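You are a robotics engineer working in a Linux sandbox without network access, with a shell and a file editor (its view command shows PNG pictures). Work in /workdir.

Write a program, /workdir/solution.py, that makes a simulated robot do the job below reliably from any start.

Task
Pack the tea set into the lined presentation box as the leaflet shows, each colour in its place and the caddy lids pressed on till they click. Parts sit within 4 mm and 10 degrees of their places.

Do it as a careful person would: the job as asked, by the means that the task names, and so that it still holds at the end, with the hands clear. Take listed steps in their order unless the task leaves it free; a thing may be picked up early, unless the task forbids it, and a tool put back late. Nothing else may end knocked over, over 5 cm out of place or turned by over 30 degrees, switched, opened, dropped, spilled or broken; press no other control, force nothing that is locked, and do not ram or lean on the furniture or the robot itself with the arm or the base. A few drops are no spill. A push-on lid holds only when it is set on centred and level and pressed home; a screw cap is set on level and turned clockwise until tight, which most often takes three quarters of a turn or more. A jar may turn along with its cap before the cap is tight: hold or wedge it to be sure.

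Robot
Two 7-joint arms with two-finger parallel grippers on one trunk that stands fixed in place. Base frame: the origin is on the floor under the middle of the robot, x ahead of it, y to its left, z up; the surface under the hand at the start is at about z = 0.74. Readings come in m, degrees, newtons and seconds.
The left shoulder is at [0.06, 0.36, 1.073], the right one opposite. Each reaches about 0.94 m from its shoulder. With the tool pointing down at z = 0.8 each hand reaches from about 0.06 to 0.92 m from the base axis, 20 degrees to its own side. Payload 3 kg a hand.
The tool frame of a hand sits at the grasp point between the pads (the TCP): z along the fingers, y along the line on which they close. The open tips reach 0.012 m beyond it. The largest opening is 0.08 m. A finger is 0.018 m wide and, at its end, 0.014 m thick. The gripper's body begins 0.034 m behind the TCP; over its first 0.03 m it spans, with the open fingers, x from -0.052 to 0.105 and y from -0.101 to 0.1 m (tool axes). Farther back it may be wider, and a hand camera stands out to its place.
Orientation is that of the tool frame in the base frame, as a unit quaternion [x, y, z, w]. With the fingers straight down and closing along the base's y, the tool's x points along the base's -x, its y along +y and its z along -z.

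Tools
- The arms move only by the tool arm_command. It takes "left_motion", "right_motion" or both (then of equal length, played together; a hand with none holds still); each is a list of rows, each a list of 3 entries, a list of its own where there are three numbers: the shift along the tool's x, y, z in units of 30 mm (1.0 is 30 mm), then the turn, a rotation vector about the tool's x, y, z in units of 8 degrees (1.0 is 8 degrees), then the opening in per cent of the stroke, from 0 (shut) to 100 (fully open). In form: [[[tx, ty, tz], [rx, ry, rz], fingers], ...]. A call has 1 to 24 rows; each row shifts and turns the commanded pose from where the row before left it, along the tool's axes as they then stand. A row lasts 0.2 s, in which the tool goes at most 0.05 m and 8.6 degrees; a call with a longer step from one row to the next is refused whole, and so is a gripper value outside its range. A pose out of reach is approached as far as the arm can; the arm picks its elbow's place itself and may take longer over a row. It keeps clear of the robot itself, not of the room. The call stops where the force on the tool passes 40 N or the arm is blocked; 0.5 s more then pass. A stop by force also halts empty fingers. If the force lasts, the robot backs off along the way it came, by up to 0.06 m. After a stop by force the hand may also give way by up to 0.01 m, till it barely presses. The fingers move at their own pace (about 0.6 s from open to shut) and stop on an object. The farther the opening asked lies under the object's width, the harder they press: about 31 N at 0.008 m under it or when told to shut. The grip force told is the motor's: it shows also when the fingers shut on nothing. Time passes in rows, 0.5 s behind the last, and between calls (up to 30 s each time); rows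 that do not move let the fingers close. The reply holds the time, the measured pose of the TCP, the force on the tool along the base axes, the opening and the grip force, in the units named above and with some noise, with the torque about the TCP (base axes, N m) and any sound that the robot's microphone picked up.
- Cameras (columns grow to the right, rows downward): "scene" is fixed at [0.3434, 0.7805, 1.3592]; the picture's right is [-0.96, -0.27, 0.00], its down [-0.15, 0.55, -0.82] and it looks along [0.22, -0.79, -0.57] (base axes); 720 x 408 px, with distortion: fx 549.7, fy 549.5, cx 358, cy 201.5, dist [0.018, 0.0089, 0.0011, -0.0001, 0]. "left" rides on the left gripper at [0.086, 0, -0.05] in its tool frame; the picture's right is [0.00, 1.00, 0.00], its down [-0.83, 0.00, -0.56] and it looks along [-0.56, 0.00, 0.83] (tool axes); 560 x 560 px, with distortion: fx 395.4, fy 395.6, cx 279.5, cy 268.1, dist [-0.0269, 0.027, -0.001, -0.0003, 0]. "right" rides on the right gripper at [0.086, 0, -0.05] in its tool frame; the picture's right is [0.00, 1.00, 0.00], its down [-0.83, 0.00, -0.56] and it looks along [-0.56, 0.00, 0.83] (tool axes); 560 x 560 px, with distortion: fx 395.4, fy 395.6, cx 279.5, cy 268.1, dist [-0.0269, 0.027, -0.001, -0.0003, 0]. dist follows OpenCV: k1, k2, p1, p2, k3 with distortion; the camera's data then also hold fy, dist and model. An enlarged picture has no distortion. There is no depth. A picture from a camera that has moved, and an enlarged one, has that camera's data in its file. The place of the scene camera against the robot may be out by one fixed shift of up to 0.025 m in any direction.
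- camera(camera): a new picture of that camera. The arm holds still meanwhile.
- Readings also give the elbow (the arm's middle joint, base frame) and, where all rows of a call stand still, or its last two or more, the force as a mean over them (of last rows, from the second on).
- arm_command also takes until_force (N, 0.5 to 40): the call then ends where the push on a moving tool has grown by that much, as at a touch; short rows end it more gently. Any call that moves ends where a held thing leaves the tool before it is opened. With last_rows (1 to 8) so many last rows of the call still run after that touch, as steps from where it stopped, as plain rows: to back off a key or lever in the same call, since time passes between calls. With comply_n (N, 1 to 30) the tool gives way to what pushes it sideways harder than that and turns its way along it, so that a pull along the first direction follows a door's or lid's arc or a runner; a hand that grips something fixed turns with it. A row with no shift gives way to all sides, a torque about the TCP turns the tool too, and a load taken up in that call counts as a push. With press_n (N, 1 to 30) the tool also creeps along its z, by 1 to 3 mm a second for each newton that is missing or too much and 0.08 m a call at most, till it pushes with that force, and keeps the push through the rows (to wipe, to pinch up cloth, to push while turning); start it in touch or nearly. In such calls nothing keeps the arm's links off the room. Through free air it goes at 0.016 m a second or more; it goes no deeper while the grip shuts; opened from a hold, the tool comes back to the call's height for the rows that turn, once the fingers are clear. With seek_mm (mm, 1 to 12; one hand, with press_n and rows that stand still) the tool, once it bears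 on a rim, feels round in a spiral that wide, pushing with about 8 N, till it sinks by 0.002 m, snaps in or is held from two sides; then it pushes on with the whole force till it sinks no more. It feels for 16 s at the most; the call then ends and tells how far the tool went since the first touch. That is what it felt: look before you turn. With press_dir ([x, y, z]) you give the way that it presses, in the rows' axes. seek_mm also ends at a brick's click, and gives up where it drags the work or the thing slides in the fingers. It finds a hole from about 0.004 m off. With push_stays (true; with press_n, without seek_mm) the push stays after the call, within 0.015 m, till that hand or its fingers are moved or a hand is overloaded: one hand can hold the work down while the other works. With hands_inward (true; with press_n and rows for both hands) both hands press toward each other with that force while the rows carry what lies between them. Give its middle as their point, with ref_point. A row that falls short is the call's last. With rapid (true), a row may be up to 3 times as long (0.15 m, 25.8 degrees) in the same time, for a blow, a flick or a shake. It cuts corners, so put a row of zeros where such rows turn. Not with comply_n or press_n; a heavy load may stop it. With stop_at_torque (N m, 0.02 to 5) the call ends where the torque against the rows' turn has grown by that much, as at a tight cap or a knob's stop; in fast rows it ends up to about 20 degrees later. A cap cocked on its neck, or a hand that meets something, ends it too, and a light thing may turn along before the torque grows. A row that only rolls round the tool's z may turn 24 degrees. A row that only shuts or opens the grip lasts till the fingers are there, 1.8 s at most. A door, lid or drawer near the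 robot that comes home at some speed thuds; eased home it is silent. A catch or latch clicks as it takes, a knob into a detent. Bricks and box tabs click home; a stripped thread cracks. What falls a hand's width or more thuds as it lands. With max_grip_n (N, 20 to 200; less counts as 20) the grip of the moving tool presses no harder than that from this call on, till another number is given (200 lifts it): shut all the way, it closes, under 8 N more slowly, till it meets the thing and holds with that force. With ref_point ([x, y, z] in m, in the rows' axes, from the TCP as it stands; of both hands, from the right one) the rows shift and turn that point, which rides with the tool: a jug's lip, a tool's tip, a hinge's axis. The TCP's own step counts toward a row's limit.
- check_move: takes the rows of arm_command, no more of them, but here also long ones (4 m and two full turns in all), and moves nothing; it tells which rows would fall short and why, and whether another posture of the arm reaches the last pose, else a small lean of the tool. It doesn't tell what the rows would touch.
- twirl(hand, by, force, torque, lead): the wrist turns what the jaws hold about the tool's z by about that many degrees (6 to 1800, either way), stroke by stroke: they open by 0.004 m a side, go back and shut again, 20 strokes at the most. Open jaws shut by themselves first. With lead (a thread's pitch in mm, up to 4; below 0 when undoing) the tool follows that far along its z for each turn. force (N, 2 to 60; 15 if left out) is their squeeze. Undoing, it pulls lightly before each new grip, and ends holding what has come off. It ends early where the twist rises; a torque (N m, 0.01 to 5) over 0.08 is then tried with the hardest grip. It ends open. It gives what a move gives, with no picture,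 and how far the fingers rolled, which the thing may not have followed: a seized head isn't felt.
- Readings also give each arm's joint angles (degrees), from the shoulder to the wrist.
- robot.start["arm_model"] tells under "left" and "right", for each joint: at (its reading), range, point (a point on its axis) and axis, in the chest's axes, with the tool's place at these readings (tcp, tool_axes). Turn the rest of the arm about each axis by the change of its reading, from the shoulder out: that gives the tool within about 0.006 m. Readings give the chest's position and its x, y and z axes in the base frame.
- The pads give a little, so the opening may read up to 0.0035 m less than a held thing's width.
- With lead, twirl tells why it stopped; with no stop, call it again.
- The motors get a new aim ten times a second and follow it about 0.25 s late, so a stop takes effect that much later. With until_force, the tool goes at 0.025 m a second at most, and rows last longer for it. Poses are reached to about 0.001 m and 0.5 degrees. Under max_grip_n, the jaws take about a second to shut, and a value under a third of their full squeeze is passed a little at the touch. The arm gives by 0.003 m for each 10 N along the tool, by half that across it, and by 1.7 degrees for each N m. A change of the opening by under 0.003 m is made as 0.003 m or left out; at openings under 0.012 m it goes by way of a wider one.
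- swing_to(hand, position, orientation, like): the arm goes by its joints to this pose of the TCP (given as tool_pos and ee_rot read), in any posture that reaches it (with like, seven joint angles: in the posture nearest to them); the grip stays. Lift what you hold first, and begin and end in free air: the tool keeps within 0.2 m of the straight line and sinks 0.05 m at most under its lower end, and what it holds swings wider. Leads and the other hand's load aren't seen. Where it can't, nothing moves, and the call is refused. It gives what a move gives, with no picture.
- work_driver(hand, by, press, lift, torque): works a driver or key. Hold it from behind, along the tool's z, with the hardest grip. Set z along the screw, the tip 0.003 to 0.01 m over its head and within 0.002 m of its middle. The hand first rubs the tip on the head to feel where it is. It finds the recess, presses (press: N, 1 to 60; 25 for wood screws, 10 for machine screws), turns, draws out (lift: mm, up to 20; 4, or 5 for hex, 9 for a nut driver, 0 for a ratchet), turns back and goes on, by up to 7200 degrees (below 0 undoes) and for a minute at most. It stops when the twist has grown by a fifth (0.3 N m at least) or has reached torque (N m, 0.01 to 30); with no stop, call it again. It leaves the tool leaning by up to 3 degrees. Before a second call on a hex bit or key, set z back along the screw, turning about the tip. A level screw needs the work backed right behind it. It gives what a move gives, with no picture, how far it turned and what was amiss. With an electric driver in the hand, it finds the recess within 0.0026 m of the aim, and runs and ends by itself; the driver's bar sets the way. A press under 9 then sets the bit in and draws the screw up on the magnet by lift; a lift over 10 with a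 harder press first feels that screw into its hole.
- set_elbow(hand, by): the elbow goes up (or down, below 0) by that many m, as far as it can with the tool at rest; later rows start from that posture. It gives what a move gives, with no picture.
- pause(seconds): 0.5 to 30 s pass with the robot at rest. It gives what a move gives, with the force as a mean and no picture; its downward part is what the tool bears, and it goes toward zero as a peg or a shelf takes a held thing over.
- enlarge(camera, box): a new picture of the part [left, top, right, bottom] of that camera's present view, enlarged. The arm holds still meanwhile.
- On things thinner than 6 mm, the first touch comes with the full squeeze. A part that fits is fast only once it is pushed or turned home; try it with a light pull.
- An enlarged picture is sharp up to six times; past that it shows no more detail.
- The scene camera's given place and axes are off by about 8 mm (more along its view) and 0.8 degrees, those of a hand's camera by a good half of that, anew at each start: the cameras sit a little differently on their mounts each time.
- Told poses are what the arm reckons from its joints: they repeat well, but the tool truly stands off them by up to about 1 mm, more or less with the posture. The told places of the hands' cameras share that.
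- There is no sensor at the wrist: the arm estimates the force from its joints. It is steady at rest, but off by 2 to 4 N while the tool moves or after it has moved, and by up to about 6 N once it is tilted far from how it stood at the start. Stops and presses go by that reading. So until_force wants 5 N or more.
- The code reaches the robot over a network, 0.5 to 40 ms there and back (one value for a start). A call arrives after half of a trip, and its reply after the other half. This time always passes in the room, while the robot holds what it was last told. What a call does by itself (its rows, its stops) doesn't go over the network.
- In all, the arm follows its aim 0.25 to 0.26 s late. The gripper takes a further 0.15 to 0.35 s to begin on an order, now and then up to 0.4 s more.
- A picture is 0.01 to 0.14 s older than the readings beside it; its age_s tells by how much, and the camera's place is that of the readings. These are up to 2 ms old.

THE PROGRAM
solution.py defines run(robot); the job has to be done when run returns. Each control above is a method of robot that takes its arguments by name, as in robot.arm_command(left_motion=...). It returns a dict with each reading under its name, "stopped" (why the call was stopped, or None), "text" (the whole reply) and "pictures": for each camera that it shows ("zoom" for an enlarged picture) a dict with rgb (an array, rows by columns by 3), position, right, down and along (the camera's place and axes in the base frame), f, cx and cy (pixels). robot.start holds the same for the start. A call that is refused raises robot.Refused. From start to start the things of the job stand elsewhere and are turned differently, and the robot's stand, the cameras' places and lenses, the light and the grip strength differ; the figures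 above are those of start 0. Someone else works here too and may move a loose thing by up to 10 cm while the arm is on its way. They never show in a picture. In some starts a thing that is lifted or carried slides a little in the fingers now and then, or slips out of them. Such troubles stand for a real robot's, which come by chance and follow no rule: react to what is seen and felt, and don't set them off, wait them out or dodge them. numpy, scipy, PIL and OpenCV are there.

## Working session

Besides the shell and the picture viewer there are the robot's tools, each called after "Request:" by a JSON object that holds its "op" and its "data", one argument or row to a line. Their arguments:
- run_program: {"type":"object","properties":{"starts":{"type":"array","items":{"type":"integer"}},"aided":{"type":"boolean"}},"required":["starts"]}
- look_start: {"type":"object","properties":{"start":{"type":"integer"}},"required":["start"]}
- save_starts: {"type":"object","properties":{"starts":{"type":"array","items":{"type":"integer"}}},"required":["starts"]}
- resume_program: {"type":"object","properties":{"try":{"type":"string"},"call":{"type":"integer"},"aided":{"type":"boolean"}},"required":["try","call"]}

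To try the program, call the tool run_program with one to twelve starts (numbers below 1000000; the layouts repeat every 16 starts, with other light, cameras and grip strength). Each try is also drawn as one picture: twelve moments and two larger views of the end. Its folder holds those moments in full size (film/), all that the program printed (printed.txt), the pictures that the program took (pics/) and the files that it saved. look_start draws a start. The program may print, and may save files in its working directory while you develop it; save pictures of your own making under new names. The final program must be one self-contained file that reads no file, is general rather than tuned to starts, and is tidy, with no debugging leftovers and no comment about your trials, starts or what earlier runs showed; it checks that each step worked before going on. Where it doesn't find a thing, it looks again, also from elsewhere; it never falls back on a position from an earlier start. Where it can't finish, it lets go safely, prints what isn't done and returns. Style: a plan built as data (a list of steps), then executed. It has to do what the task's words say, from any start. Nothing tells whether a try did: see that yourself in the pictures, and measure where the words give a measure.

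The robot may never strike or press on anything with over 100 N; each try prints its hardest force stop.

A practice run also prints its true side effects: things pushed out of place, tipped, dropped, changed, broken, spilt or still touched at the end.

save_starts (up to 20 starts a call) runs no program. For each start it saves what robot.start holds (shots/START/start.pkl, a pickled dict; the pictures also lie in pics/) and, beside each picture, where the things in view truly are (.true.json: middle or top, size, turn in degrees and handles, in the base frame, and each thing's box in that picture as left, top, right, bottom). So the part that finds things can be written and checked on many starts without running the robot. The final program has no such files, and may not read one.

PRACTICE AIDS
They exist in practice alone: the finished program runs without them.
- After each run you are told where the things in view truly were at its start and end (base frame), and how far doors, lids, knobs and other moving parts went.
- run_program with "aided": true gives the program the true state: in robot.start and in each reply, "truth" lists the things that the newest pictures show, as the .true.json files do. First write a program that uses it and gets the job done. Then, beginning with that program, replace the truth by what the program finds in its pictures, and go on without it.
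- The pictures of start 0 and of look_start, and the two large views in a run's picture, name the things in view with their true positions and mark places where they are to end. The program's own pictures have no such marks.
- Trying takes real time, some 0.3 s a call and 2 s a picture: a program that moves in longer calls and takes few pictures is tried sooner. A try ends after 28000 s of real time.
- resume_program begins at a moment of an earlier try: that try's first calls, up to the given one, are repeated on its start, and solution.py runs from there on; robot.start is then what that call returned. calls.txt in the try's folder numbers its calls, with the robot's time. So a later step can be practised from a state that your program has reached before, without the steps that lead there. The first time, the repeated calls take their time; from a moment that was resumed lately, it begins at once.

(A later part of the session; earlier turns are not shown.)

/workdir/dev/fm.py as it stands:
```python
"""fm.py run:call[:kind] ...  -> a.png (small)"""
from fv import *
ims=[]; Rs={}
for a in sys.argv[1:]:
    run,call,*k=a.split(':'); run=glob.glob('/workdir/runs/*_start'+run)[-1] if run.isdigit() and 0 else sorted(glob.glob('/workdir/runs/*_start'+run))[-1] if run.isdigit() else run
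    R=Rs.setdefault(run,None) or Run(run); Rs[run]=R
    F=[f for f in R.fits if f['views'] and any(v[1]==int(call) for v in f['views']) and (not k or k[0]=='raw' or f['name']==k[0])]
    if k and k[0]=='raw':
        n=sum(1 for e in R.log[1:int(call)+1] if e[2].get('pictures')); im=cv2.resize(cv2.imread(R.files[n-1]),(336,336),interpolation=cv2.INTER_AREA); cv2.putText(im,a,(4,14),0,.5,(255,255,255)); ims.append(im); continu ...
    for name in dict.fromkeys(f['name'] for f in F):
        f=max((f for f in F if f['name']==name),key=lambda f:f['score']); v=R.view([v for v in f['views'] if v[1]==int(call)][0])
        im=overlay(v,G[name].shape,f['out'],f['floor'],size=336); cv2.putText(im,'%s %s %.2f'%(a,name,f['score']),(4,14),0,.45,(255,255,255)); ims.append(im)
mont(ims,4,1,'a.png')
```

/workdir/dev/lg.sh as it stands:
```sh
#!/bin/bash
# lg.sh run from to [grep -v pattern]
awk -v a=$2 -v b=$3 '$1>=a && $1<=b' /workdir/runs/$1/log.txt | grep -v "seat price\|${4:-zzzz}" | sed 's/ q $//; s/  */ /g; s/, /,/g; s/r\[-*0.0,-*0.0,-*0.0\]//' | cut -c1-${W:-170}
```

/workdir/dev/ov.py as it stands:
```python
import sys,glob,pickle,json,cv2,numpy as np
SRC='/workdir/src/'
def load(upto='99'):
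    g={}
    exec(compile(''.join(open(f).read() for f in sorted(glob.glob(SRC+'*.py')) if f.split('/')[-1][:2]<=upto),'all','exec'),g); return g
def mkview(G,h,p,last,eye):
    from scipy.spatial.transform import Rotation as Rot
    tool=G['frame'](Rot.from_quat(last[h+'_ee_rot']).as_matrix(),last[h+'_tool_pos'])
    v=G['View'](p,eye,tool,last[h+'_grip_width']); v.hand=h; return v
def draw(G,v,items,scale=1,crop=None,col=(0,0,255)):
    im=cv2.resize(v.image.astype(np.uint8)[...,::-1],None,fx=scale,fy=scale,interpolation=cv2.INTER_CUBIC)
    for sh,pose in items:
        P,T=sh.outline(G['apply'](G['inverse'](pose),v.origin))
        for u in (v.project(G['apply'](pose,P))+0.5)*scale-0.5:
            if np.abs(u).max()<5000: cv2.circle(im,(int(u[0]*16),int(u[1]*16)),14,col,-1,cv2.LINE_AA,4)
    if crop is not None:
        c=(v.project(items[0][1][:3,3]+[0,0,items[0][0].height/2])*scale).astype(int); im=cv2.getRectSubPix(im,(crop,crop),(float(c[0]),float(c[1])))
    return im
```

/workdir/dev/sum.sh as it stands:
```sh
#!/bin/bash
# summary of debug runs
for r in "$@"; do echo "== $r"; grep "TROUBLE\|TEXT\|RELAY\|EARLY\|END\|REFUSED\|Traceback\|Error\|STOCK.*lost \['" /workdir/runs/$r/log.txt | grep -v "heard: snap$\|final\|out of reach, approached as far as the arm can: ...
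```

```bash
cd /workdir/dev && N=40 ./sum.sh 023_start68 023_start74 023_start78 | cut -c1-190
```

```text
== 023_start68
  38   50.2 == EARLY strainer right RELAY price 10.2 [0.84, -0.009, 0.764] [180.0, -27.0, 0.0] open 74.0  0.4s
  66  131.5 == CHOOSE pitcher left RELAY price 6.5 [0.846, 0.097, 0.781] [-27.0, 14.0, 0.0] open 68.0  0.6s
 125  250.7 == CHOOSE red caddy right RELAY price 4.5 [0.701, -0.243, 0.782] [0.0, -0.0, 0.0] open 64.0  0.1s
 155  315.5    TEXT stopped in row 12 (right hand): the force on the tool passed its limit at 40 N (the readings are from after the stop); the commanded pose is now the m
 155  315.5 !! TROUBLE the hand met something on its way
 163  328.6    TEXT right hand out of reach, approached as far as the arm can: row 4 (row 4: the arm is stretched; short by 0.011 m and 0.0 degrees)
 164  329.3    TEXT right hand out of reach, approached as far as the arm can: row 1 (row 1: the arm is stretched; short by 0.01 m and 0.0 degrees)
 164  329.3 !! TROUBLE the hand did not get to where it was sent
 167  331.1    TEXT right hand out of reach, approached as far as the arm can: row 1 (row 1: the arm is stretched; short by 0.017 m and 0.0 degrees)
 167  331.1 !! TROUBLE the hand did not get to where it was sent
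 170  333.0    TEXT right hand out of reach, approached as far as the arm can: row 1 (row 1: the arm is stretched; short by 0.032 m and 0.0 degrees)
 170  333.0 !! TROUBLE the hand did not get to where it was sent
 173  334.8    TEXT right hand out of reach, approached as far as the arm can: row 1 (row 1: the arm is stretched; short by 0.022 m and 0.0 degrees)
 173  334.8 !! TROUBLE the hand did not get to where it was sent
 175  339.3    TEXT heard: thud
 175  339.3 !! TROUBLE the green caddy slipped out of the fingers
 182  353.7 STOCK 1s table 0.74 lost ['green caddy'] box [0.6802, 0.0497, 0.7401]
 221  405.2 STOCK 5s table 0.74 lost ['green caddy'] box [0.6802, 0.0505, 0.7403]
 221  405.2 !! TROUBLE the green caddy was not found
 228  422.9 STOCK 1s table 0.74 lost ['green caddy'] box [0.6802, 0.0505, 0.7403]
 267  475.0 STOCK 5s table 0.74 lost ['green caddy'] box [0.6802, 0.0505, 0.7403]
 267  475.0 !! TROUBLE the green caddy was not found
 385  702.0 !! TROUBLE the coaster 1 could not be gripped
 392  714.3 STOCK 1s table 0.74 lost ['green caddy'] box [0.6802, 0.051, 0.7398]
 394  718.3 !! TROUBLE the coaster 1 is not where it was
 402  735.0 STOCK 1s table 0.74 lost ['green caddy'] box [0.6803, 0.051, 0.7401]
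 404  740.0 !! TROUBLE the coaster 1 is not where it was
 411  755.7 STOCK 1s table 0.74 lost ['green caddy'] box [0.6802, 0.0508, 0.7402]
 470  867.5 STOCK 1s table 0.74 lost ['green caddy'] box [0.6807, 0.0503, 0.7401]
 472  877.4 END real 978 cpu 81
== 023_start74
 118  228.3    TEXT stopped in row 8 (right hand): the held thing left the tool; the commanded pose is now the measured one
 118  228.3 !! TROUBLE the green caddy slipped out of the fingers
 144  276.1 !! TROUBLE the green caddy does not sit right
 150  284.7 STOCK 1s table 0.74 lost ['green caddy'] box [0.6299, 0.0007, 0.7407]
 190  342.3 STOCK 5s table 0.74 lost ['green caddy'] box [0.6294, 0.0002, 0.7404]
 190  342.3 !! TROUBLE the green caddy was not found
 196  357.6 STOCK 1s table 0.74 lost ['green caddy'] box [0.6299, 0.0005, 0.7404]
 236  414.3 STOCK 5s table 0.74 lost ['green caddy'] box [0.6295, 0.0003, 0.7403]
 236  414.3 !! TROUBLE the green caddy was not found
 242  429.6 STOCK 1s table 0.74 lost ['green caddy'] box [0.63, 0.0007, 0.7405]
 283  488.6 STOCK 5s table 0.74 lost ['green caddy'] box [0.6296, 0.0004, 0.7403]
 283  488.6 !! TROUBLE the green caddy was not found
 458  814.1 STOCK 1s table 0.74 lost ['green caddy'] box [0.6294, 0.0001, 0.74]
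 461  824.8 END real 951 cpu 73
== 023_start78
 302  599.2 == CHOOSE scoop right RELAY price 15.7 [0.787, -0.232, 0.766] [99.0, -14.0, -12.0] open 28.0 rough 3.6s
 329  657.6 !! TROUBLE the coaster 1 could not be gripped
 340  682.1 !! TROUBLE the coaster 1 could not be gripped
 350  702.5 !! TROUBLE the coaster 1 could not be gripped
 359  716.4 !! TROUBLE the coaster 1 could not be gripped
 370  741.1 !! TROUBLE the coaster 1 could not be gripped
 379  755.0 !! TROUBLE the coaster 1 could not be gripped
 386  770.7 STOCK 8s table 0.74 lost ['coaster 1'] box [0.6282, -0.0437, 0.7401]
 397  807.0 END real 937 cpu 96
```

```bash
cd /workdir/dev && export OMP_NUM_THREADS=1 OPENBLAS_NUM_THREADS=1 && ./lg.sh 023_start68 147 176 | cut -c1-190; echo; ./lg.sh 023_start74 112 150 "held d" | cut -c1-150; python3 fm.py 74:121:raw 74:138:raw 74:140:raw 74:144:raw 68:177:raw 68:180:raw 68:182:raw 68:151:raw
```

```text
 147 300.4 l move n16 z 95.9 err [0.2,0.6,1.6] 0.2deg w 45.5 F [-0.3,-0.2,-1.1] q [-0.0,46.0,18.0,87.0,-18.0,49.0,84.0]
 148 300.4 fit CADDY pic [148] score 0.92 seen 0.41 held d[1.6,-0.3,-0.3] r[-0.0,-0.1,-0.0]
 148 300.4 fit CADDY pic [148] score 0.73 seen 0.46 held d[0.4,-0.4,-2.3] r[-0.0,0.8,-0.0]
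 148 300.4 fit CADDY pic [148] score 0.54 seen 0.58 held d[-2.2,0.5,-2.3] r[0.0,1.2,-0.0]
 148 300.4 fit CADDY pic [148] score 0.47 seen 0.78 held d[1.6,-0.2,3.7] r[-0.0,-0.7,0.0]
 148 300.4 fit CADDY pic [148] score 0.48 seen 0.77 held d[1.4,-0.2,0.9] r[-0.0,-0.8,-0.0]
 148 300.4 fit CADDY pic [148] score 0.50 seen 0.77 held d[1.3,-0.2,-2.0] r[-0.0,-0.9,0.0]
 148 300.4 fit CADDY pic [148] score 0.41 seen 0.80 held d[-0.5,0.2,-3.5] r[0.0,0.4,-0.0]
 148 300.4 fit BOX pic [148] score 0.98 seen 0.12 d[0.7,-0.6,0.1] 
 149 302.4 l feel n6 z 71.1 err [-0.5,-0.7,-0.7] 0.3deg w 45.5 F [0.1,-0.5,0.5]
 150 305.3 l feel n12 z 51.9 err [-0.1,0.5,2.6] 0.2deg w 45.5 F [-1.4,-1.5,2.2]
 151 306.4 l move n1 z 49.8 err [0.2,0.0,-2.1] 0.0deg w 52.5 F [0.3,0.9,-0.5]
 152 308.6 l move n8 z 120.2 err [-0.5,-0.1,0.4] 0.0deg w 52.5 F [1.3,1.2,-0.1]
 153 308.6 fit BOX pic [153] score 0.99 seen 0.12 d[-0.3,0.1,0.1] 
 153 308.6 fit CADDY pic [153] score 0.92 seen 1.00 d[0.3,0.0,0.0] 
 153 308.6 == CHOOSE green caddy right direct price 6.9 [0.811,-0.314,0.784] [30.0,-14.0,-0.0] open 64.0 0.3s
 154 312.4 l move n14 z 341.3 err [0.1,-0.6,1.3] 0.3deg w 52.5 F [0.5,-1.2,-0.5] q [-26.0,-39.0,7.0,153.0,4.0,66.0,-23.0]
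 155 315.5 TEXT stopped in row 12 (right hand): the force on the tool passed its limit at 40 N (the readings are from after the stop); the commanded pose is now the measu
 155 315.5 r move n14 STOP z 144.2 err [-56.1,-22.3,30.4] 4.7deg w 64.5 F [-1.5,0.3,1.9] q [8.0,45.0,-6.0,77.0,-1.0,70.0,-22.0]
 155 315.5 !! TROUBLE the hand met something on its way
 155 315.5 == CHOOSE green caddy right direct price 6.4 [0.811,-0.314,0.784] [30.0,-14.0,-0.0] open 64.0 0.2s
 156 317.1 r move n4 z 114.5 err [-0.4,-0.3,0.7] 0.4deg w 64.5 F [-1.4,0.6,1.5]
 157 317.1 fit CADDY pic [157] score 0.76 seen 1.00 d[0.5,2.1,0.0] 
 157 317.1 final green caddy right direct price 5.6 [0.811,-0.312,0.784] [30.0,-14.0,-0.0] open 56.0 0.3s
 158 318.4 r move n1 z 114.5 err [0.0,0.0,0.0] 0.0deg w 56.4 F [-1.4,0.6,1.6]
 159 321.1 r feel n10 z 69.8 err [-0.0,0.1,-0.0] 0.2deg w 56.4 F [-0.7,1.6,0.7]
 160 323.6 r feel n10 z 44.0 err [-0.0,0.3,0.2] 0.4deg w 56.4 F [-0.9,0.6,3.9]
 161 325.2 r move n1 z 44.1 err [0.1,0.1,0.1] 0.0deg w 45.2 F [-0.7,0.6,3.9]
 162 326.8 r move n5 z 73.7 err [0.4,0.5,-0.4] 0.0deg w 45.2 F [-1.2,2.1,0.7]
 163 328.6 TEXT right hand out of reach,approached as far as the arm can: row 4 (row 4: the arm is stretched; short by 0.011 m and 0.0 degrees)
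 164 329.3 TEXT right hand out of reach,approached as far as the arm can: row 1 (row 1: the arm is stretched; short by 0.01 m and 0.0 degrees)
 164 329.3 r move n33 z 224.6 err [67.4,-248.6,128.7] 99.8deg w 45.2 F [0.2,0.7,-0.1] q [6.0,68.0,-7.0,25.0,0.0,100.0,-28.0]
 164 329.3 !! TROUBLE the hand did not get to where it was sent
 165 329.3 fit CADDY pic [165] score 0.93 seen 0.46 held d[1.4,-0.5,-0.0] r[-0.0,-0.7,0.0]
 166 330.3 TEXT right hand out of reach,approached as far as the arm can: row 1
 167 331.1 TEXT right hand out of reach,approached as far as the arm can: row 1 (row 1: the arm is stretched; short by 0.017 m and 0.0 degrees)
 167 331.1 r move n23 z 231.8 err [344.3,-242.1,138.3] 0.9deg w 45.2 F [-1.6,1.1,-0.3] q [6.0,66.0,-8.0,27.0,1.0,100.0,-28.0]
 167 331.1 !! TROUBLE the hand did not get to where it was sent
 168 331.1 fit CADDY pic [168] score 0.94 seen 0.45 held d[-0.3,0.3,-0.3] 
 169 332.0 TEXT right hand out of reach,approached as far as the arm can: row 1
 170 333.0 TEXT right hand out of reach,approached as far as the arm can: row 1 (row 1: the arm is stretched; short by 0.032 m and 0.0 degrees)
 170 333.0 r move n22 z 242.4 err [342.9,-241.5,149.1] 0.9deg w 45.2 F [0.8,1.2,-1.1] q [6.0,65.0,-8.0,27.0,1.0,100.0,-28.0]
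 170 333.0 !! TROUBLE the hand did not get to where it was sent
 171 333.0 fit CADDY pic [171] score 0.95 seen 0.46 held d[0.0,-0.3,0.1] 
 172 334.0 TEXT right hand out of reach,approached as far as the arm can: row 1
 173 334.8 TEXT right hand out of reach,approached as far as the arm can: row 1 (row 1: the arm is stretched; short by 0.022 m and 0.0 degrees)
 173 334.8 r move n22 z 252.0 err [341.1,-242.1,158.7] 0.9deg w 45.2 F [0.6,-0.4,1.2] q [6.0,65.0,-8.0,25.0,1.0,102.0,-28.0]
 173 334.8 !! TROUBLE the hand did not get to where it was sent
 173 334.8 == CHOOSE green caddy right direct price 6.1 [0.811,-0.312,0.784] [30.0,-14.0,-0.0] open 56.0 0.2s
 174 335.9 TEXT right hand out of reach,approached as far as the arm can: row 1
 175 339.3 TEXT heard: thud
 175 339.3 !! TROUBLE the green caddy slipped out of the fingers
 176 343.8 r move n19 z 244.4 err [-0.1,0.5,1.1] 0.2deg w 80.1 F [-1.5,-0.5,-0.6] q [8.0,48.0,-3.0,59.0,-15.0,81.0,-65.0]

 112 217.9 r move n10 z 111.8 err [-0.1,-0.4,-0.2] 0.2deg w 64.0 F [-0.8,1.2,1.9] q [-15.0,6.0,35.0,152.0,-9.0,23.0,28.0]
 113 217.9 fit CADDY pic [113] score 0.92 seen 1.00 d[0.7,-0.6,0.0] 
 113 217.9 final green caddy right direct price 0.5 [0.452,-0.204,0.782] [0.0,-0.0,0.0] open 64.0 0.1s
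 114 220.5 r feel n10 z 67.4 err [-0.1,-0.3,-0.6] 0.7deg w 64.0 F [0.0,1.8,1.2]
 115 223.1 r feel n10 z 42.2 err [0.4,-0.1,0.2] 0.2deg w 64.0 F [-0.5,1.1,1.4]
 116 224.7 r move n1 z 42.1 err [0.0,0.0,-0.1] 0.5deg w 45.5 F [0.6,-0.3,0.0]
 117 226.2 r move n5 z 72.4 err [0.1,-0.5,0.3] 0.0deg w 45.5 F [0.8,1.1,-1.2]
 118 228.3 TEXT stopped in row 8 (right hand): the held thing left the tool; the commanded pose is now the measured one
 118 228.3 !! TROUBLE the green caddy slipped out of the fingers
 119 230.5 r move n8 z 243.3 err [-0.2,-0.3,0.0] 0.1deg w 80.1 F [-0.7,-0.9,-1.2]
 121 233.7 r move n13 z 242.9 err [0.4,-0.1,-0.4] 0.5deg w 80.1 F [0.8,1.2,-1.5] q [-21.0,17.0,48.0,114.0,-28.0,70.0,-35.0]
 123 237.3 r move n15 z 243.2 err [0.1,0.1,0.1] 0.3deg w 80.1 F [2.3,0.8,-2.7] q [-28.0,-1.0,50.0,140.0,-46.0,23.0,-103.0]
 124 237.3 fit BOX pic [120,122,124] score 0.99 seen 1.59 d[-0.7,0.5,0.2] 
 124 237.3 fit CADDY pic [120,122,124] score 0.19 seen 3.00 d[-0.3,-1.1,0.0] 
 124 237.3 fit CADDY_LID pic [120] score 0.84 seen 1.00 d[-0.5,0.2,0.0] 
 124 237.3 fit CADDY_LID pic [120,122,124] score 0.92 seen 2.15 d[-0.1,-0.1,0.0] 
 124 237.3 fit SCOOP pic [120,122,124] score 0.88 seen 1.41 d[-0.2,-0.1,0.0] 
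 124 237.3 fit COASTER pic [120,122,124] score 0.83 seen 2.95 d[0.1,-0.0,0.0] r[0.0,0.0,0.2]
 124 237.3 fit COASTER pic [120,122,124] score 0.85 seen 3.00 d[0.1,0.2,0.0] r[0.0,0.0,-0.3]
 124 237.3 fit COASTER pic [120,122,124] score 0.86 seen 3.00 d[-0.0,0.2,0.0] r[0.0,0.0,-0.2]
 124 237.3 fit COASTER pic [120,122,124] score 0.86 seen 3.00 d[0.0,0.2,0.0] r[0.0,0.0,-0.1]
 124 237.3 STOCK 1s table 0.74 lost [] box [0.63,0.0006,0.7402]
 124 237.3 == CHOOSE green caddy right direct price 1.1 [0.535,-0.315,0.782] [170.0,-0.0,0.0] open 64.0 0.0s
 125 241.1 r move n13 z 111.0 err [0.3,-0.3,-1.0] 0.4deg w 64.0 F [-0.5,1.0,-0.1] q [-38.0,16.0,41.0,141.0,-23.0,28.0,-149.0]
 126 241.1 fit CADDY pic [126] score 0.58 seen 1.00 d[-0.1,-0.2,0.0] 
 126 241.1 final green caddy right direct price 0.4 [0.535,-0.315,0.782] [170.0,-0.0,0.0] open 64.0 0.1s
 127 243.7 r feel n10 z 68.6 err [0.0,0.4,0.6] 0.4deg w 64.0 F [-0.1,0.8,0.9]
 128 246.2 r feel n10 z 41.9 err [0.1,0.5,-0.1] 0.2deg w 64.0 F [2.3,0.8,0.2]
 129 248.1 r move n1 z 42.0 err [0.0,-0.2,0.1] 0.0deg w 45.1 F [-0.8,0.9,-0.4]
 130 249.6 r move n5 z 72.3 err [-0.2,-0.1,0.3] 0.0deg w 45.1 F [1.0,-0.9,-1.8]
 131 253.2 r move n15 z 93.7 err [-0.3,0.1,-0.5] 0.3deg w 45.1 F [-0.1,2.5,-2.2] q [-4.0,43.0,27.0,97.0,-26.0,46.0,-85.0]
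 132 253.2 fit BOX pic [132] score 0.97 seen 0.21 d[-0.0,-0.0,0.7] 
 133 257.1 r feel n6 z 72.5 err [-0.2,-0.1,0.5] 0.2deg w 45.1 F [0.2,0.1,0.3]
 134 260.0 r feel n12 z 52.0 err [0.9,0.3,2.5] 0.4deg w 45.1 F [-1.3,0.7,4.0]
 135 261.9 r move n1 z 52.1 err [0.0,0.0,0.1] 0.3deg w 52.2 F [0.1,1.1,0.3]
 136 264.0 r move n8 z 119.2 err [-0.6,-0.7,-2.9] 0.0deg w 52.2 F [-0.5,-0.4,0.0]
 137 265.2 r move n3 z 122.3 err [-0.3,0.9,0.2] 0.0deg w 52.2 F [-1.0,1.6,0.2]
 138 265.2 fit BOX pic [138] score 0.99 seen 0.53 d[-0.1,0.1,0.9] 
 138 265.2 fit CADDY pic [138] score 0.42 seen 1.00 d[0.8,0.6,0.0] 
 138 265.2 fit CADDY pic [138] score 0.47 seen 1.00 d[3.0,0.6,-0.4] 
 138 265.2 fit CADDY pic [138] score 0.55 seen 1.00 d[6.1,-0.4,2.0] 
 138 265.2 fit CADDY pic [138] score 0.29 seen 1.00 d[-2.0,0.9,-1.3] 
 139 269.7 r move n19 z 153.9 err [0.4,-0.3,1.0] 0.5deg w 80.1 F [-0.5,0.5,-0.1] q [12.0,49.0,8.0,68.0,-1.0,81.0,18.0]
 141 272.9 r move n13 z 152.6 err [-0.2,0.0,-0.3] 0.2deg w 80.1 F [0.4,0.9,-1.1] q [14.0,44.0,14.0,80.0,-25.0,72.0,-39.0]
 143 276.1 r move n13 z 152.2 err [0.0,0.3,-0.5] 0.3deg w 80.1 F [-1.4,0.3,0.4] q [14.0,32.0,7.0,99.0,-4.0,50.0,22.0]
 144 276.1 fit BOX pic [140,142,144] score 0.98 seen 0.82 d[0.3,0.1,0.6] r[0.0,0.0,-0.1]
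 144 276.1 fit CADDY pic [140,142,144] score 0.43 seen 3.00 d[-0.1,0.7,0.0] 
 144 276.1 fit CADDY pic [140,142,144] score 0.41 seen 3.00 d[0.9,-0.2,-0.7] 
 144 276.1 fit CADDY pic [140,142,144] score 0.42 seen 3.00 d[-0.6,-1.3,-1.6] 
 144 276.1 fit CADDY pic [140,142,144] score 0.38 seen 3.00 d[0.2,-1.7,-2.6] 
 144 276.1 fit CADDY pic [140,142,144] score 0.38 seen 3.00 d[-5.9,-1.3,0.0] 
 144 276.1 !! TROUBLE the green caddy does not sit right
 145 277.9 r move n5 z 262.6 err [-0.3,-1.0,-0.2] 0.2deg w 80.1 F [-0.3,-1.0,-0.6]
 147 281.1 r move n13 z 262.6 err [0.1,0.2,-0.2] 0.3deg w 80.1 F [-0.4,-0.8,-0.3] q [11.0,32.0,15.0,82.0,-23.0,80.0,-44.0]
 149 284.7 r move n15 z 263.5 err [-0.5,-0.1,0.8] 0.2deg w 80.1 F [1.4,1.5,-2.9] q [0.0,16.0,23.0,116.0,-45.0,33.0,-109.0]
 150 284.7 fit BOX pic [146,148,150] score 0.95 seen 1.76 d[-0.2,-0.2,0.7] 
 150 284.7 fit CADDY pic [146,148,150] score 0.38 seen 3.00 d[-5.7,-0.2,0.0] 
 150 284.7 fit CADDY_LID pic [146,148,150] score 0.94 seen 2.21 d[0.5,-0.3,0.0] 
 150 284.7 fit SCOOP pic [146,148,150] score 0.92 seen 2.58 d[0.2,0.1,0.0] r[0.0,0.0,-0.2]
 150 284.7 fit COASTER pic [146,148,150] score 0.86 seen 2.68 d[-0.1,0.2,0.0] r[0.0,0.0,0.2]
 150 284.7 fit COASTER pic [146,148,150] score 0.89 seen 2.65 d[-0.2,-0.1,0.0] r[0.0,0.0,0.2]
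 150 284.7 fit COASTER pic [146,148,150] score 0.91 seen 2.60 d[-0.0,0.2,0.0] 
 150 284.7 fit COASTER pic [146,148,150] score 0.91 seen 2.81 d[0.0,0.1,0.0] r[0.0,0.0,-0.2]
 150 284.7 STOCK 1s table 0.74 lost ['green caddy'] box [0.6299,0.0007,0.7407]
```

View /workdir/dev/a.png

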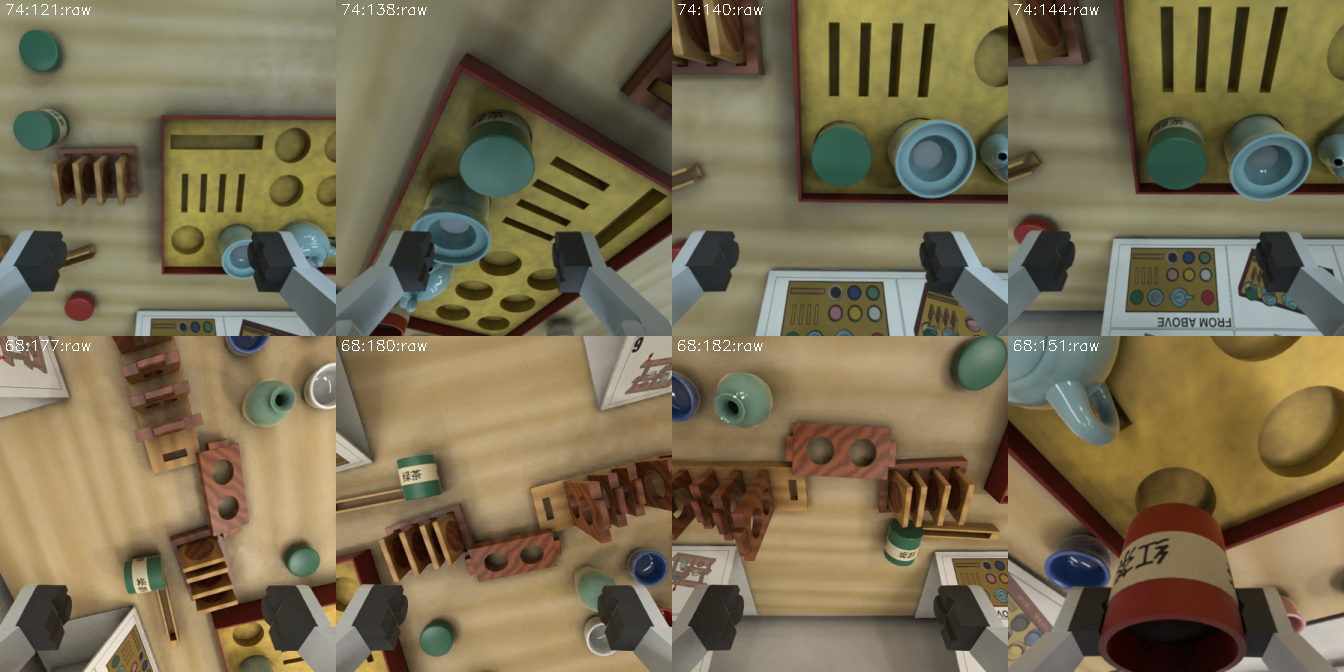

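```bash
cd /workdir/dev && ./lg.sh 023_start78 322 392 "held d" | grep -v "move n[2-9]" | cut -c1-130 | head -60
```

```text
 322 645.1 r feel n6 z 50.4 err [1.0,-0.4,-0.8] 0.5deg w 15.1 F [1.1,-1.0,0.4]
 323 647.2 r feel n8 z 36.4 err [-0.0,-0.4,0.7] 0.3deg w 15.1 F [1.3,-0.9,1.0]
 324 648.4 r move n1 z 36.4 err [0.2,0.1,0.0] 0.1deg w 18.1 F [1.6,-1.2,1.9]
 326 650.5 fit BOX pic [326] score 0.92 seen 0.10 d[-0.5,0.1,-0.2] 
 326 650.5 fit SCOOP pic [326] score 0.92 seen 1.00 d[-0.0,-0.6,0.0] r[0.0,0.0,-0.2]
 326 650.5 == CHOOSE coaster 1 right direct price 17.4 [0.731,-0.38,0.797] [178.0,-0.0,0.0] open 17.0 0.2s
 328 655.4 fit COASTER pic [328] score 0.93 seen 1.00 d[0.7,-0.6,0.0] r[0.0,0.0,0.2]
 328 655.4 final coaster 1 right direct price 16.5 [0.732,-0.38,0.797] [178.0,-0.0,0.0] open 17.0 0.2s
 329 657.6 r feel n10 STOP z 103.6 err [0.7,0.9,20.6] 0.3deg w 18.1 F [0.1,-1.1,-0.5]
 329 657.6 !! TROUBLE the coaster 1 could not be gripped
 333 667.8 r move n13 z 248.1 err [0.6,0.5,-0.2] 0.2deg w 80.0 F [1.7,-2.3,-1.4] q [21.0,30.0,-24.0,92.0,-8.0,65.0,-72.0]
 335 671.4 r move n15 z 248.7 err [-0.3,-0.3,0.6] 0.3deg w 80.0 F [0.5,-1.0,-1.1] q [6.0,14.0,-8.0,123.0,-19.0,15.0,-149.0]
 336 671.4 fit BOX pic [332,334,336] score 0.98 seen 0.04 d[-0.0,-0.4,0.1] 
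 336 671.4 fit COASTER pic [332,334,336] score 0.86 seen 3.00 d[-0.6,0.0,0.0] r[0.0,0.0,0.4]
 336 671.4 STOCK 0s table 0.74 lost [] box [0.6278,-0.0425,0.7398]
 336 671.4 == CHOOSE coaster 1 right direct price 17.3 [0.732,-0.38,0.797] [-2.0,-0.0,0.0] open 17.0 0.2s
 339 679.8 fit COASTER pic [339] score 0.88 seen 1.00 d[0.5,-1.2,0.0] 
 339 679.8 final coaster 1 right direct price 16.5 [0.733,-0.38,0.797] [-2.0,-0.0,0.0] open 17.0 0.2s
 340 682.1 r feel n10 STOP z 103.5 err [0.4,-0.1,20.5] 0.5deg w 17.0 F [0.7,0.0,-0.3]
 340 682.1 !! TROUBLE the coaster 1 could not be gripped
 343 687.3 r move n13 z 248.0 err [-0.8,0.3,-0.3] 0.3deg w 80.0 F [-0.3,-1.4,-1.7] q [18.0,30.0,-20.0,91.0,-10.0,66.0,-71.0]
 345 690.9 r move n15 z 248.7 err [0.5,-0.9,0.6] 0.3deg w 80.0 F [-0.5,-0.2,-1.4] q [3.0,14.0,-5.0,123.0,-21.0,15.0,-148.0]
 346 690.9 fit BOX pic [342,344,346] score 0.98 seen 0.04 d[-0.0,-0.5,0.1] 
 346 690.9 fit COASTER pic [342,344,346] score 0.80 seen 3.00 d[-0.8,1.5,0.0] r[0.0,0.0,-0.2]
 346 690.9 STOCK 0s table 0.74 lost [] box [0.6278,-0.0425,0.7398]
 346 690.9 == CHOOSE coaster 1 right direct price 19.5 [0.731,-0.381,0.8] [-2.0,-27.0,-0.0] open 17.0 0.2s
 349 700.2 fit COASTER pic [349] score 0.90 seen 1.00 d[0.2,-0.2,0.0] r[0.0,0.0,0.3]
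 349 700.2 final coaster 1 right direct price 18.8 [0.731,-0.38,0.8] [-2.0,-27.0,0.0] open 17.0 0.3s
 350 702.5 r feel n10 STOP z 108.5 err [1.0,-0.5,22.7] 0.6deg w 16.8 F [0.5,-1.9,0.1]
 350 702.5 !! TROUBLE the coaster 1 could not be gripped
 353 707.6 r move n13 z 248.3 err [0.2,0.7,0.0] 0.5deg w 79.8 F [1.6,-0.3,-0.9] q [14.0,29.0,-15.0,91.0,-13.0,66.0,-69.0]
 355 711.2 r move n15 z 248.4 err [0.3,-0.5,0.3] 0.5deg w 79.8 F [0.2,0.4,-2.0] q [-2.0,14.0,-1.0,123.0,-22.0,15.0,-147.0]
 356 711.2 fit BOX pic [352,354,356] score 0.98 seen 0.04 d[-0.0,-0.4,0.0] 
 356 711.2 fit COASTER pic [352,354,356] score 0.84 seen 3.00 d[-0.1,0.1,0.0] r[0.0,0.0,0.3]
 356 711.2 STOCK 0s table 0.74 lost [] box [0.6278,-0.0425,0.7398]
 356 711.2 == CHOOSE coaster 1 right direct price 21.0 [0.731,-0.38,0.797] [179.0,-0.0,0.0] open 17.0 0.3s
 357 714.2 r move n10 z 126.0 err [0.1,0.3,-1.0] 0.4deg w 17.4 F [1.3,-0.9,-1.2] q [-9.0,36.0,8.0,98.0,-7.0,46.0,-176.0]
 358 714.2 fit COASTER pic [358] score 0.84 seen 1.00 d[0.7,-1.4,0.0] r[0.0,0.0,-0.7]
 358 714.2 final coaster 1 right direct price 20.5 [0.733,-0.38,0.797] [178.0,-0.0,0.0] open 17.0 0.3s
 359 716.4 r feel n10 STOP z 103.2 err [-1.0,-0.1,20.2] 0.3deg w 17.4 F [0.2,-1.8,-1.7]
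 359 716.4 !! TROUBLE the coaster 1 could not be gripped
 363 726.7 r move n13 z 248.4 err [-0.2,-0.1,0.1] 0.1deg w 79.6 F [1.1,-1.0,-1.1] q [12.0,29.0,-14.0,91.0,-13.0,66.0,-69.0]
 365 730.2 r move n15 z 248.3 err [-0.3,-0.7,0.2] 0.4deg w 79.6 F [0.6,0.6,-0.4] q [-3.0,14.0,0.0,123.0,-24.0,15.0,-145.0]
 366 730.2 fit BOX pic [362,364,366] score 0.98 seen 0.04 d[-0.0,-0.3,0.0] 
 366 730.2 fit COASTER pic [362,364,366] score 0.86 seen 3.00 d[-0.7,1.5,0.0] r[0.0,0.0,0.2]
 366 730.2 STOCK 0s table 0.74 lost [] box [0.6278,-0.0425,0.7398]
 366 730.2 == CHOOSE coaster 1 right direct price 21.3 [0.731,-0.38,0.797] [-2.0,-0.0,0.0] open 17.0 0.3s
 369 738.7 fit COASTER pic [369] score 0.93 seen 1.00 d[0.6,-0.2,0.0] r[0.0,0.0,0.1]
 369 738.7 final coaster 1 right direct price 20.5 [0.732,-0.38,0.797] [-2.0,-0.0,0.0] open 17.0 0.3s
 370 741.1 r feel n10 STOP z 103.0 err [1.7,-1.1,20.0] 0.7deg w 17.0 F [1.8,-1.5,0.5]
 370 741.1 !! TROUBLE the coaster 1 could not be gripped
 373 746.4 r move n13 z 247.4 err [-0.3,-0.4,-0.9] 0.3deg w 80.0 F [0.1,-0.8,-1.8] q [9.0,28.0,-10.0,92.0,-15.0,66.0,-68.0]
 375 750.0 r move n15 z 247.9 err [-0.1,0.0,-0.2] 0.3deg w 80.0 F [0.1,0.5,-1.0] q [-5.0,14.0,3.0,123.0,-26.0,16.0,-144.0]
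 376 750.0 fit BOX pic [372,374,376] score 0.98 seen 0.04 d[0.0,-0.3,-0.0] 
 376 750.0 fit COASTER pic [372,374,376] score 0.82 seen 3.00 d[-0.7,0.1,0.0] r[0.0,0.0,0.2]
 376 750.0 STOCK 0s table 0.74 lost [] box [0.6278,-0.0425,0.7398]
 376 750.0 == CHOOSE coaster 1 right direct price 22.8 [0.731,-0.38,0.8] [178.0,-27.0,-0.0] open 17.0 0.4s
 378 752.5 fit COASTER pic [378] score 0.95 seen 1.00 d[1.6,-0.5,0.0] r[0.0,0.0,-0.4]
 378 752.5 final coaster 1 right direct price 22.3 [0.732,-0.379,0.8] [178.0,-27.0,-0.0] open 17.0 0.3s
 379 755.0 r feel n10 STOP z 101.0 err [0.1,-0.6,15.2] 0.4deg w 17.2 F [-0.2,0.4,1.4]
```

```bash
cd /workdir/dev && export OMP_NUM_THREADS=1 OPENBLAS_NUM_THREADS=1 && python3 fm.py 78:332:raw 78:334:raw 78:336:raw 78:339:raw 68:157:raw 68:184:raw 68:208:raw 68:215:raw; N=60 ./sum.sh 023_start83 023_start71 | cut -c1-160; cat t10.py
```

```text
== 023_start83
  45   93.9    TEXT stopped in row 19 (right hand): the held thing left the tool; the commanded pose is now the measured one
  45   93.9 !! TROUBLE the pitcher slipped out of the fingers
  59  114.6 !! TROUBLE the pitcher needs another grasp
  73  141.9 !! TROUBLE the pitcher did not go in
  93  181.8 == CHOOSE teapot left RELAY price 18.7 [0.924, 0.231, 0.772] [-173.0, -40.0, 5.0] open 80.0 rough 0.4s
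 189  378.8    TEXT stopped in row 5 (right hand): the held thing left the tool; the commanded pose is now the measured one
 189  378.8 !! TROUBLE the red lid slipped out of the fingers
 369  716.4 == CHOOSE scoop right RELAY price 29.5 [0.941, -0.374, 0.77] [168.0, -35.0, 0.0] open 0.0  0.6s
 385  750.1 == CHOOSE scoop right RELAY price 17.6 [0.9, -0.391, 0.763] [78.0, -0.0, -16.0] open 28.0 rough 0.6s
 405  789.6 !! TROUBLE the scoop did not go in
 420  822.9 !! TROUBLE the scoop did not go in
 435  855.3 !! TROUBLE the scoop did not go in
 450  889.8 !! TROUBLE the scoop did not go in
 465  922.5 !! TROUBLE the scoop did not go in
 480  955.0 !! TROUBLE the scoop did not go in
 495  994.7 END real 1164 cpu 123
== 023_start71
  40   82.8 !! TROUBLE the pitcher is not where it was
 309  592.4 == CHOOSE scoop right RELAY price 17.2 [0.8, -0.298, 0.763] [90.0, 0.0, -16.0] open 28.0 rough 2.3s
 317  610.4    TEXT stopped in row 4 (right hand): the held thing left the tool; the commanded pose is now the measured one
 317  610.4 !! TROUBLE the scoop slipped out of the fingers
 323  622.3 == CHOOSE scoop right RELAY price 22.4 [0.817, -0.32, 0.764] [147.0, -27.0, -6.0] open 76.0 rough 2.5s
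 329  637.1    TEXT stopped in row 5 (right hand): the held thing left the tool; the commanded pose is now the measured one
 329  637.1 !! TROUBLE the scoop slipped out of the fingers
 345  672.0 !! TROUBLE the scoop did not go in
 360  704.6 !! TROUBLE the scoop did not go in
 375  734.5 !! TROUBLE the scoop did not go in
 390  768.0 !! TROUBLE the scoop did not go in
 405  801.7 !! TROUBLE the scoop did not go in
 420  843.8 END real 1018 cpu 121
"""survey of a debug run -> pickled scene + views;  t10.py run ..."""
from ov import *; from data import *
G=load('30'); globals().update(G)
def survey(run,n=None):
    n=n or (14 if run<"019" else 18); P=pics("/workdir/runs/"+run)[:n]; eyes={h:Eye() for h in('left','right')}; V=[mkview(G,h,p,l,eyes[h]) for h,p,l in P]
    try:
        poses,ey,table=pickle.load(open('sv_%s.pkl'%run,'rb')); S=Scene(); S.table=table
        for h in eyes: eyes[h].__dict__.update(ey[h])
        for v in V: v.place()
        for t in [S.box,S.leaflet,S.rack,*S.parts.values()]:
            if t.name in poses: S.move(t,poses[t.name])
        S.carve(V)
    except FileNotFoundError:
        S=Scene(); S.take_stock(V); pickle.dump(({x.name:x.pose for x in S.known()},{h:e.__dict__ for h,e in eyes.items()},S.table),open('sv_%s.pkl'%run,'wb'))
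    return S,V
def heights(S,V,x=(.42,.92),y=(-.62,-.2),k=1.3e-3):
    ch=Chart((x[0],y[0]),(x[1],y[1]),k); F=[v.flatten(ch,S.table) for v in V if v.hand=='right']; f=np.array([np.where(s[...,None],a,np.nan) for a,s in F])
    import warnings; warnings.simplefilter('ignore'); im=np.nan_to_num(np.nanmedian(f,0)).astype(np.uint8)[...,::-1].copy()
    for p in S.clutter:
        z=p[2]-S.table
        if z>.03: cv2.circle(im,(int((p[1]-y[0])/k),int((p[0]-x[0])/k)),1,(255,0,0) if z<.07 else (0,255,0) if z<.115 else (0,255,255) if z<.16 else (0,0,255),-1)
    return im[::-1,::-1].copy()
if __name__=='__main__':
    from mont import mont
    ims=[]
    for r in sys.argv[1:]: S,V=survey(r); im=heights(S,V); cv2.putText(im,r[-2:],(4,14),0,.5,(255,255,255),2); ims.append(im)
    mont(ims,4,1,'a.png')
```

View /workdir/dev/a.png

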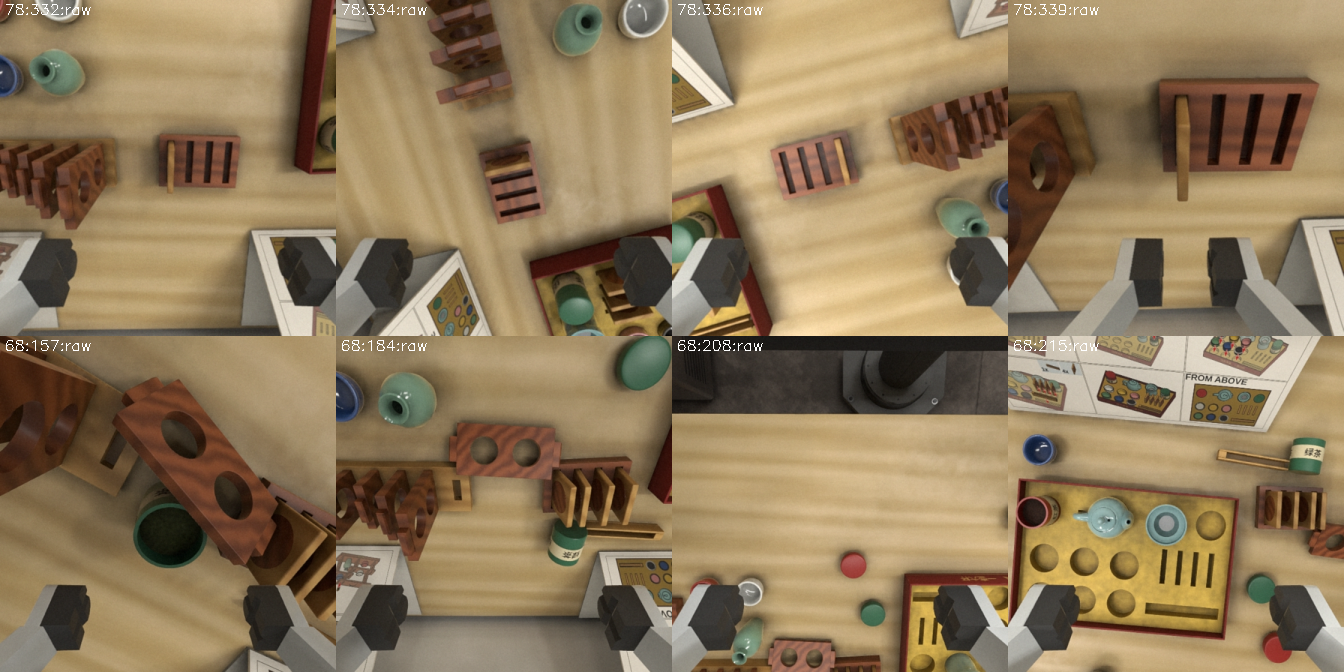

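```bash
cd /workdir/dev && export OMP_NUM_THREADS=1 OPENBLAS_NUM_THREADS=1 && python3 t10.py 023_start68 023_start78 023_start70; ./lg.sh 023_start68 125 146 "held d" | grep -v "feel" | cut -c1-150 | head -20; cat data.py
```

```text
 125 250.7 fit BOX pic [125] score 0.99 seen 0.24 d[0.2,0.3,0.3] 
 125 250.7 fit POT_LID pic [125] score 0.84 seen 1.00 d[-0.5,0.4,0.0] r[0.0,0.0,-0.9]
 125 250.7 fit POT_LID pic [125] score 0.84 seen 1.00 d[-0.4,1.0,-0.6] r[0.0,0.0,-0.7]
 125 250.7 fit POT_LID pic [125] score 0.85 seen 1.00 d[-0.3,1.8,0.7] r[0.0,0.0,3.1]
 125 250.7 fit POT_LID pic [125] score 0.85 seen 1.00 d[-0.4,1.9,-2.8] r[0.0,0.0,2.9]
 125 250.7 == CHOOSE red caddy right RELAY price 4.5 [0.701,-0.243,0.782] [0.0,-0.0,0.0] open 64.0 0.1s
 127 259.1 l move n33 z 338.3 err [1.2,0.2,-1.7] 0.0deg w 22.9 F [-0.8,0.6,0.0] q [-23.0,-38.0,4.0,153.0,3.0,65.0,-21.0]
 128 262.3 r move n13 z 111.5 err [-0.0,-0.4,-0.5] 0.3deg w 64.2 F [-0.3,-0.5,1.3] q [4.0,34.0,6.0,104.0,-6.0,42.0,14.0]
 129 262.3 fit CADDY pic [129] score 0.88 seen 1.00 d[0.3,-0.8,0.0] 
 129 262.3 final red caddy right RELAY price 3.7 [0.701,-0.244,0.782] [0.0,-0.0,0.0] open 64.0 0.1s
 132 269.1 r move n1 z 41.7 err [0.1,0.0,0.2] 0.0deg w 45.5 F [-1.2,0.8,1.2]
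 133 270.6 r move n5 z 71.6 err [-0.9,0.3,-0.1] 0.0deg w 45.5 F [0.0,1.2,-1.5]
 135 274.0 r move n13 z 90.6 err [0.1,-0.2,-0.0] 0.3deg w 45.5 F [-0.6,2.4,1.0] q [22.0,16.0,11.0,140.0,-8.0,25.0,40.0]
 138 279.2 r move n1 z 41.8 err [0.0,0.0,0.0] 0.0deg w 58.5 F [0.0,-0.2,1.2]
 139 281.3 r move n8 z 111.8 err [0.5,0.5,-0.0] 0.0deg w 58.5 F [-0.3,0.5,-1.5]
 139 281.3 == CHOOSE red caddy left direct price 1.4 [0.465,-0.09,0.782] [0.0,-0.0,0.0] open 64.0 0.0s
 140 284.5 r move n13 z 340.0 err [-0.3,-0.4,0.0] 0.4deg w 58.5 F [-2.1,2.4,1.0] q [-4.0,-40.0,-14.0,153.0,-10.0,67.0,-11.0]
 141 288.3 l move n16 z 111.2 err [0.2,-0.2,-0.8] 0.2deg w 63.7 F [0.1,0.5,-1.0] q [14.0,34.0,35.0,114.0,-29.0,41.0,67.0]
 142 288.3 fit CADDY pic [142] score 0.92 seen 1.00 d[-0.7,-0.1,0.0] 
 142 288.3 final red caddy left direct price 0.4 [0.464,-0.09,0.782] [0.0,-0.0,0.0] open 64.0 0.1s
import glob,json,cv2,pickle,numpy as np
def rundir(s): return f'/workdir/runs/00{6 if s<8 else 7}_start{s}'
def pics(d):
    """[(hand, picture dict with rgb, last readings)] of a recorded run"""
    log=pickle.load(open(d+'/rec.pkl','rb')); out=[]; last=log[0][2]
    files=sorted(f for f in glob.glob(d+'/pics/*.png') if not f.split('/')[-1].startswith('000'))
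    k=0
    for name,kw,r in log[1:]:
        if 'left_tool_pos' in r: last=r
        if r.get('pictures'):
            for c,p in r['pictures'].items():
                p=dict(p); p['rgb']=cv2.imread(files[k])[...,::-1].copy(); k+=1
                out.append((kw.get('camera',c),p,last))
    return out
def truth(d):
    log=pickle.load(open(d+'/rec.pkl','rb')); T={}
    for n,kw,r in log:
        for t in r.get('truth') or []: T[(t['name'],tuple(t['centre']))]=t
    return list(T.values())
```

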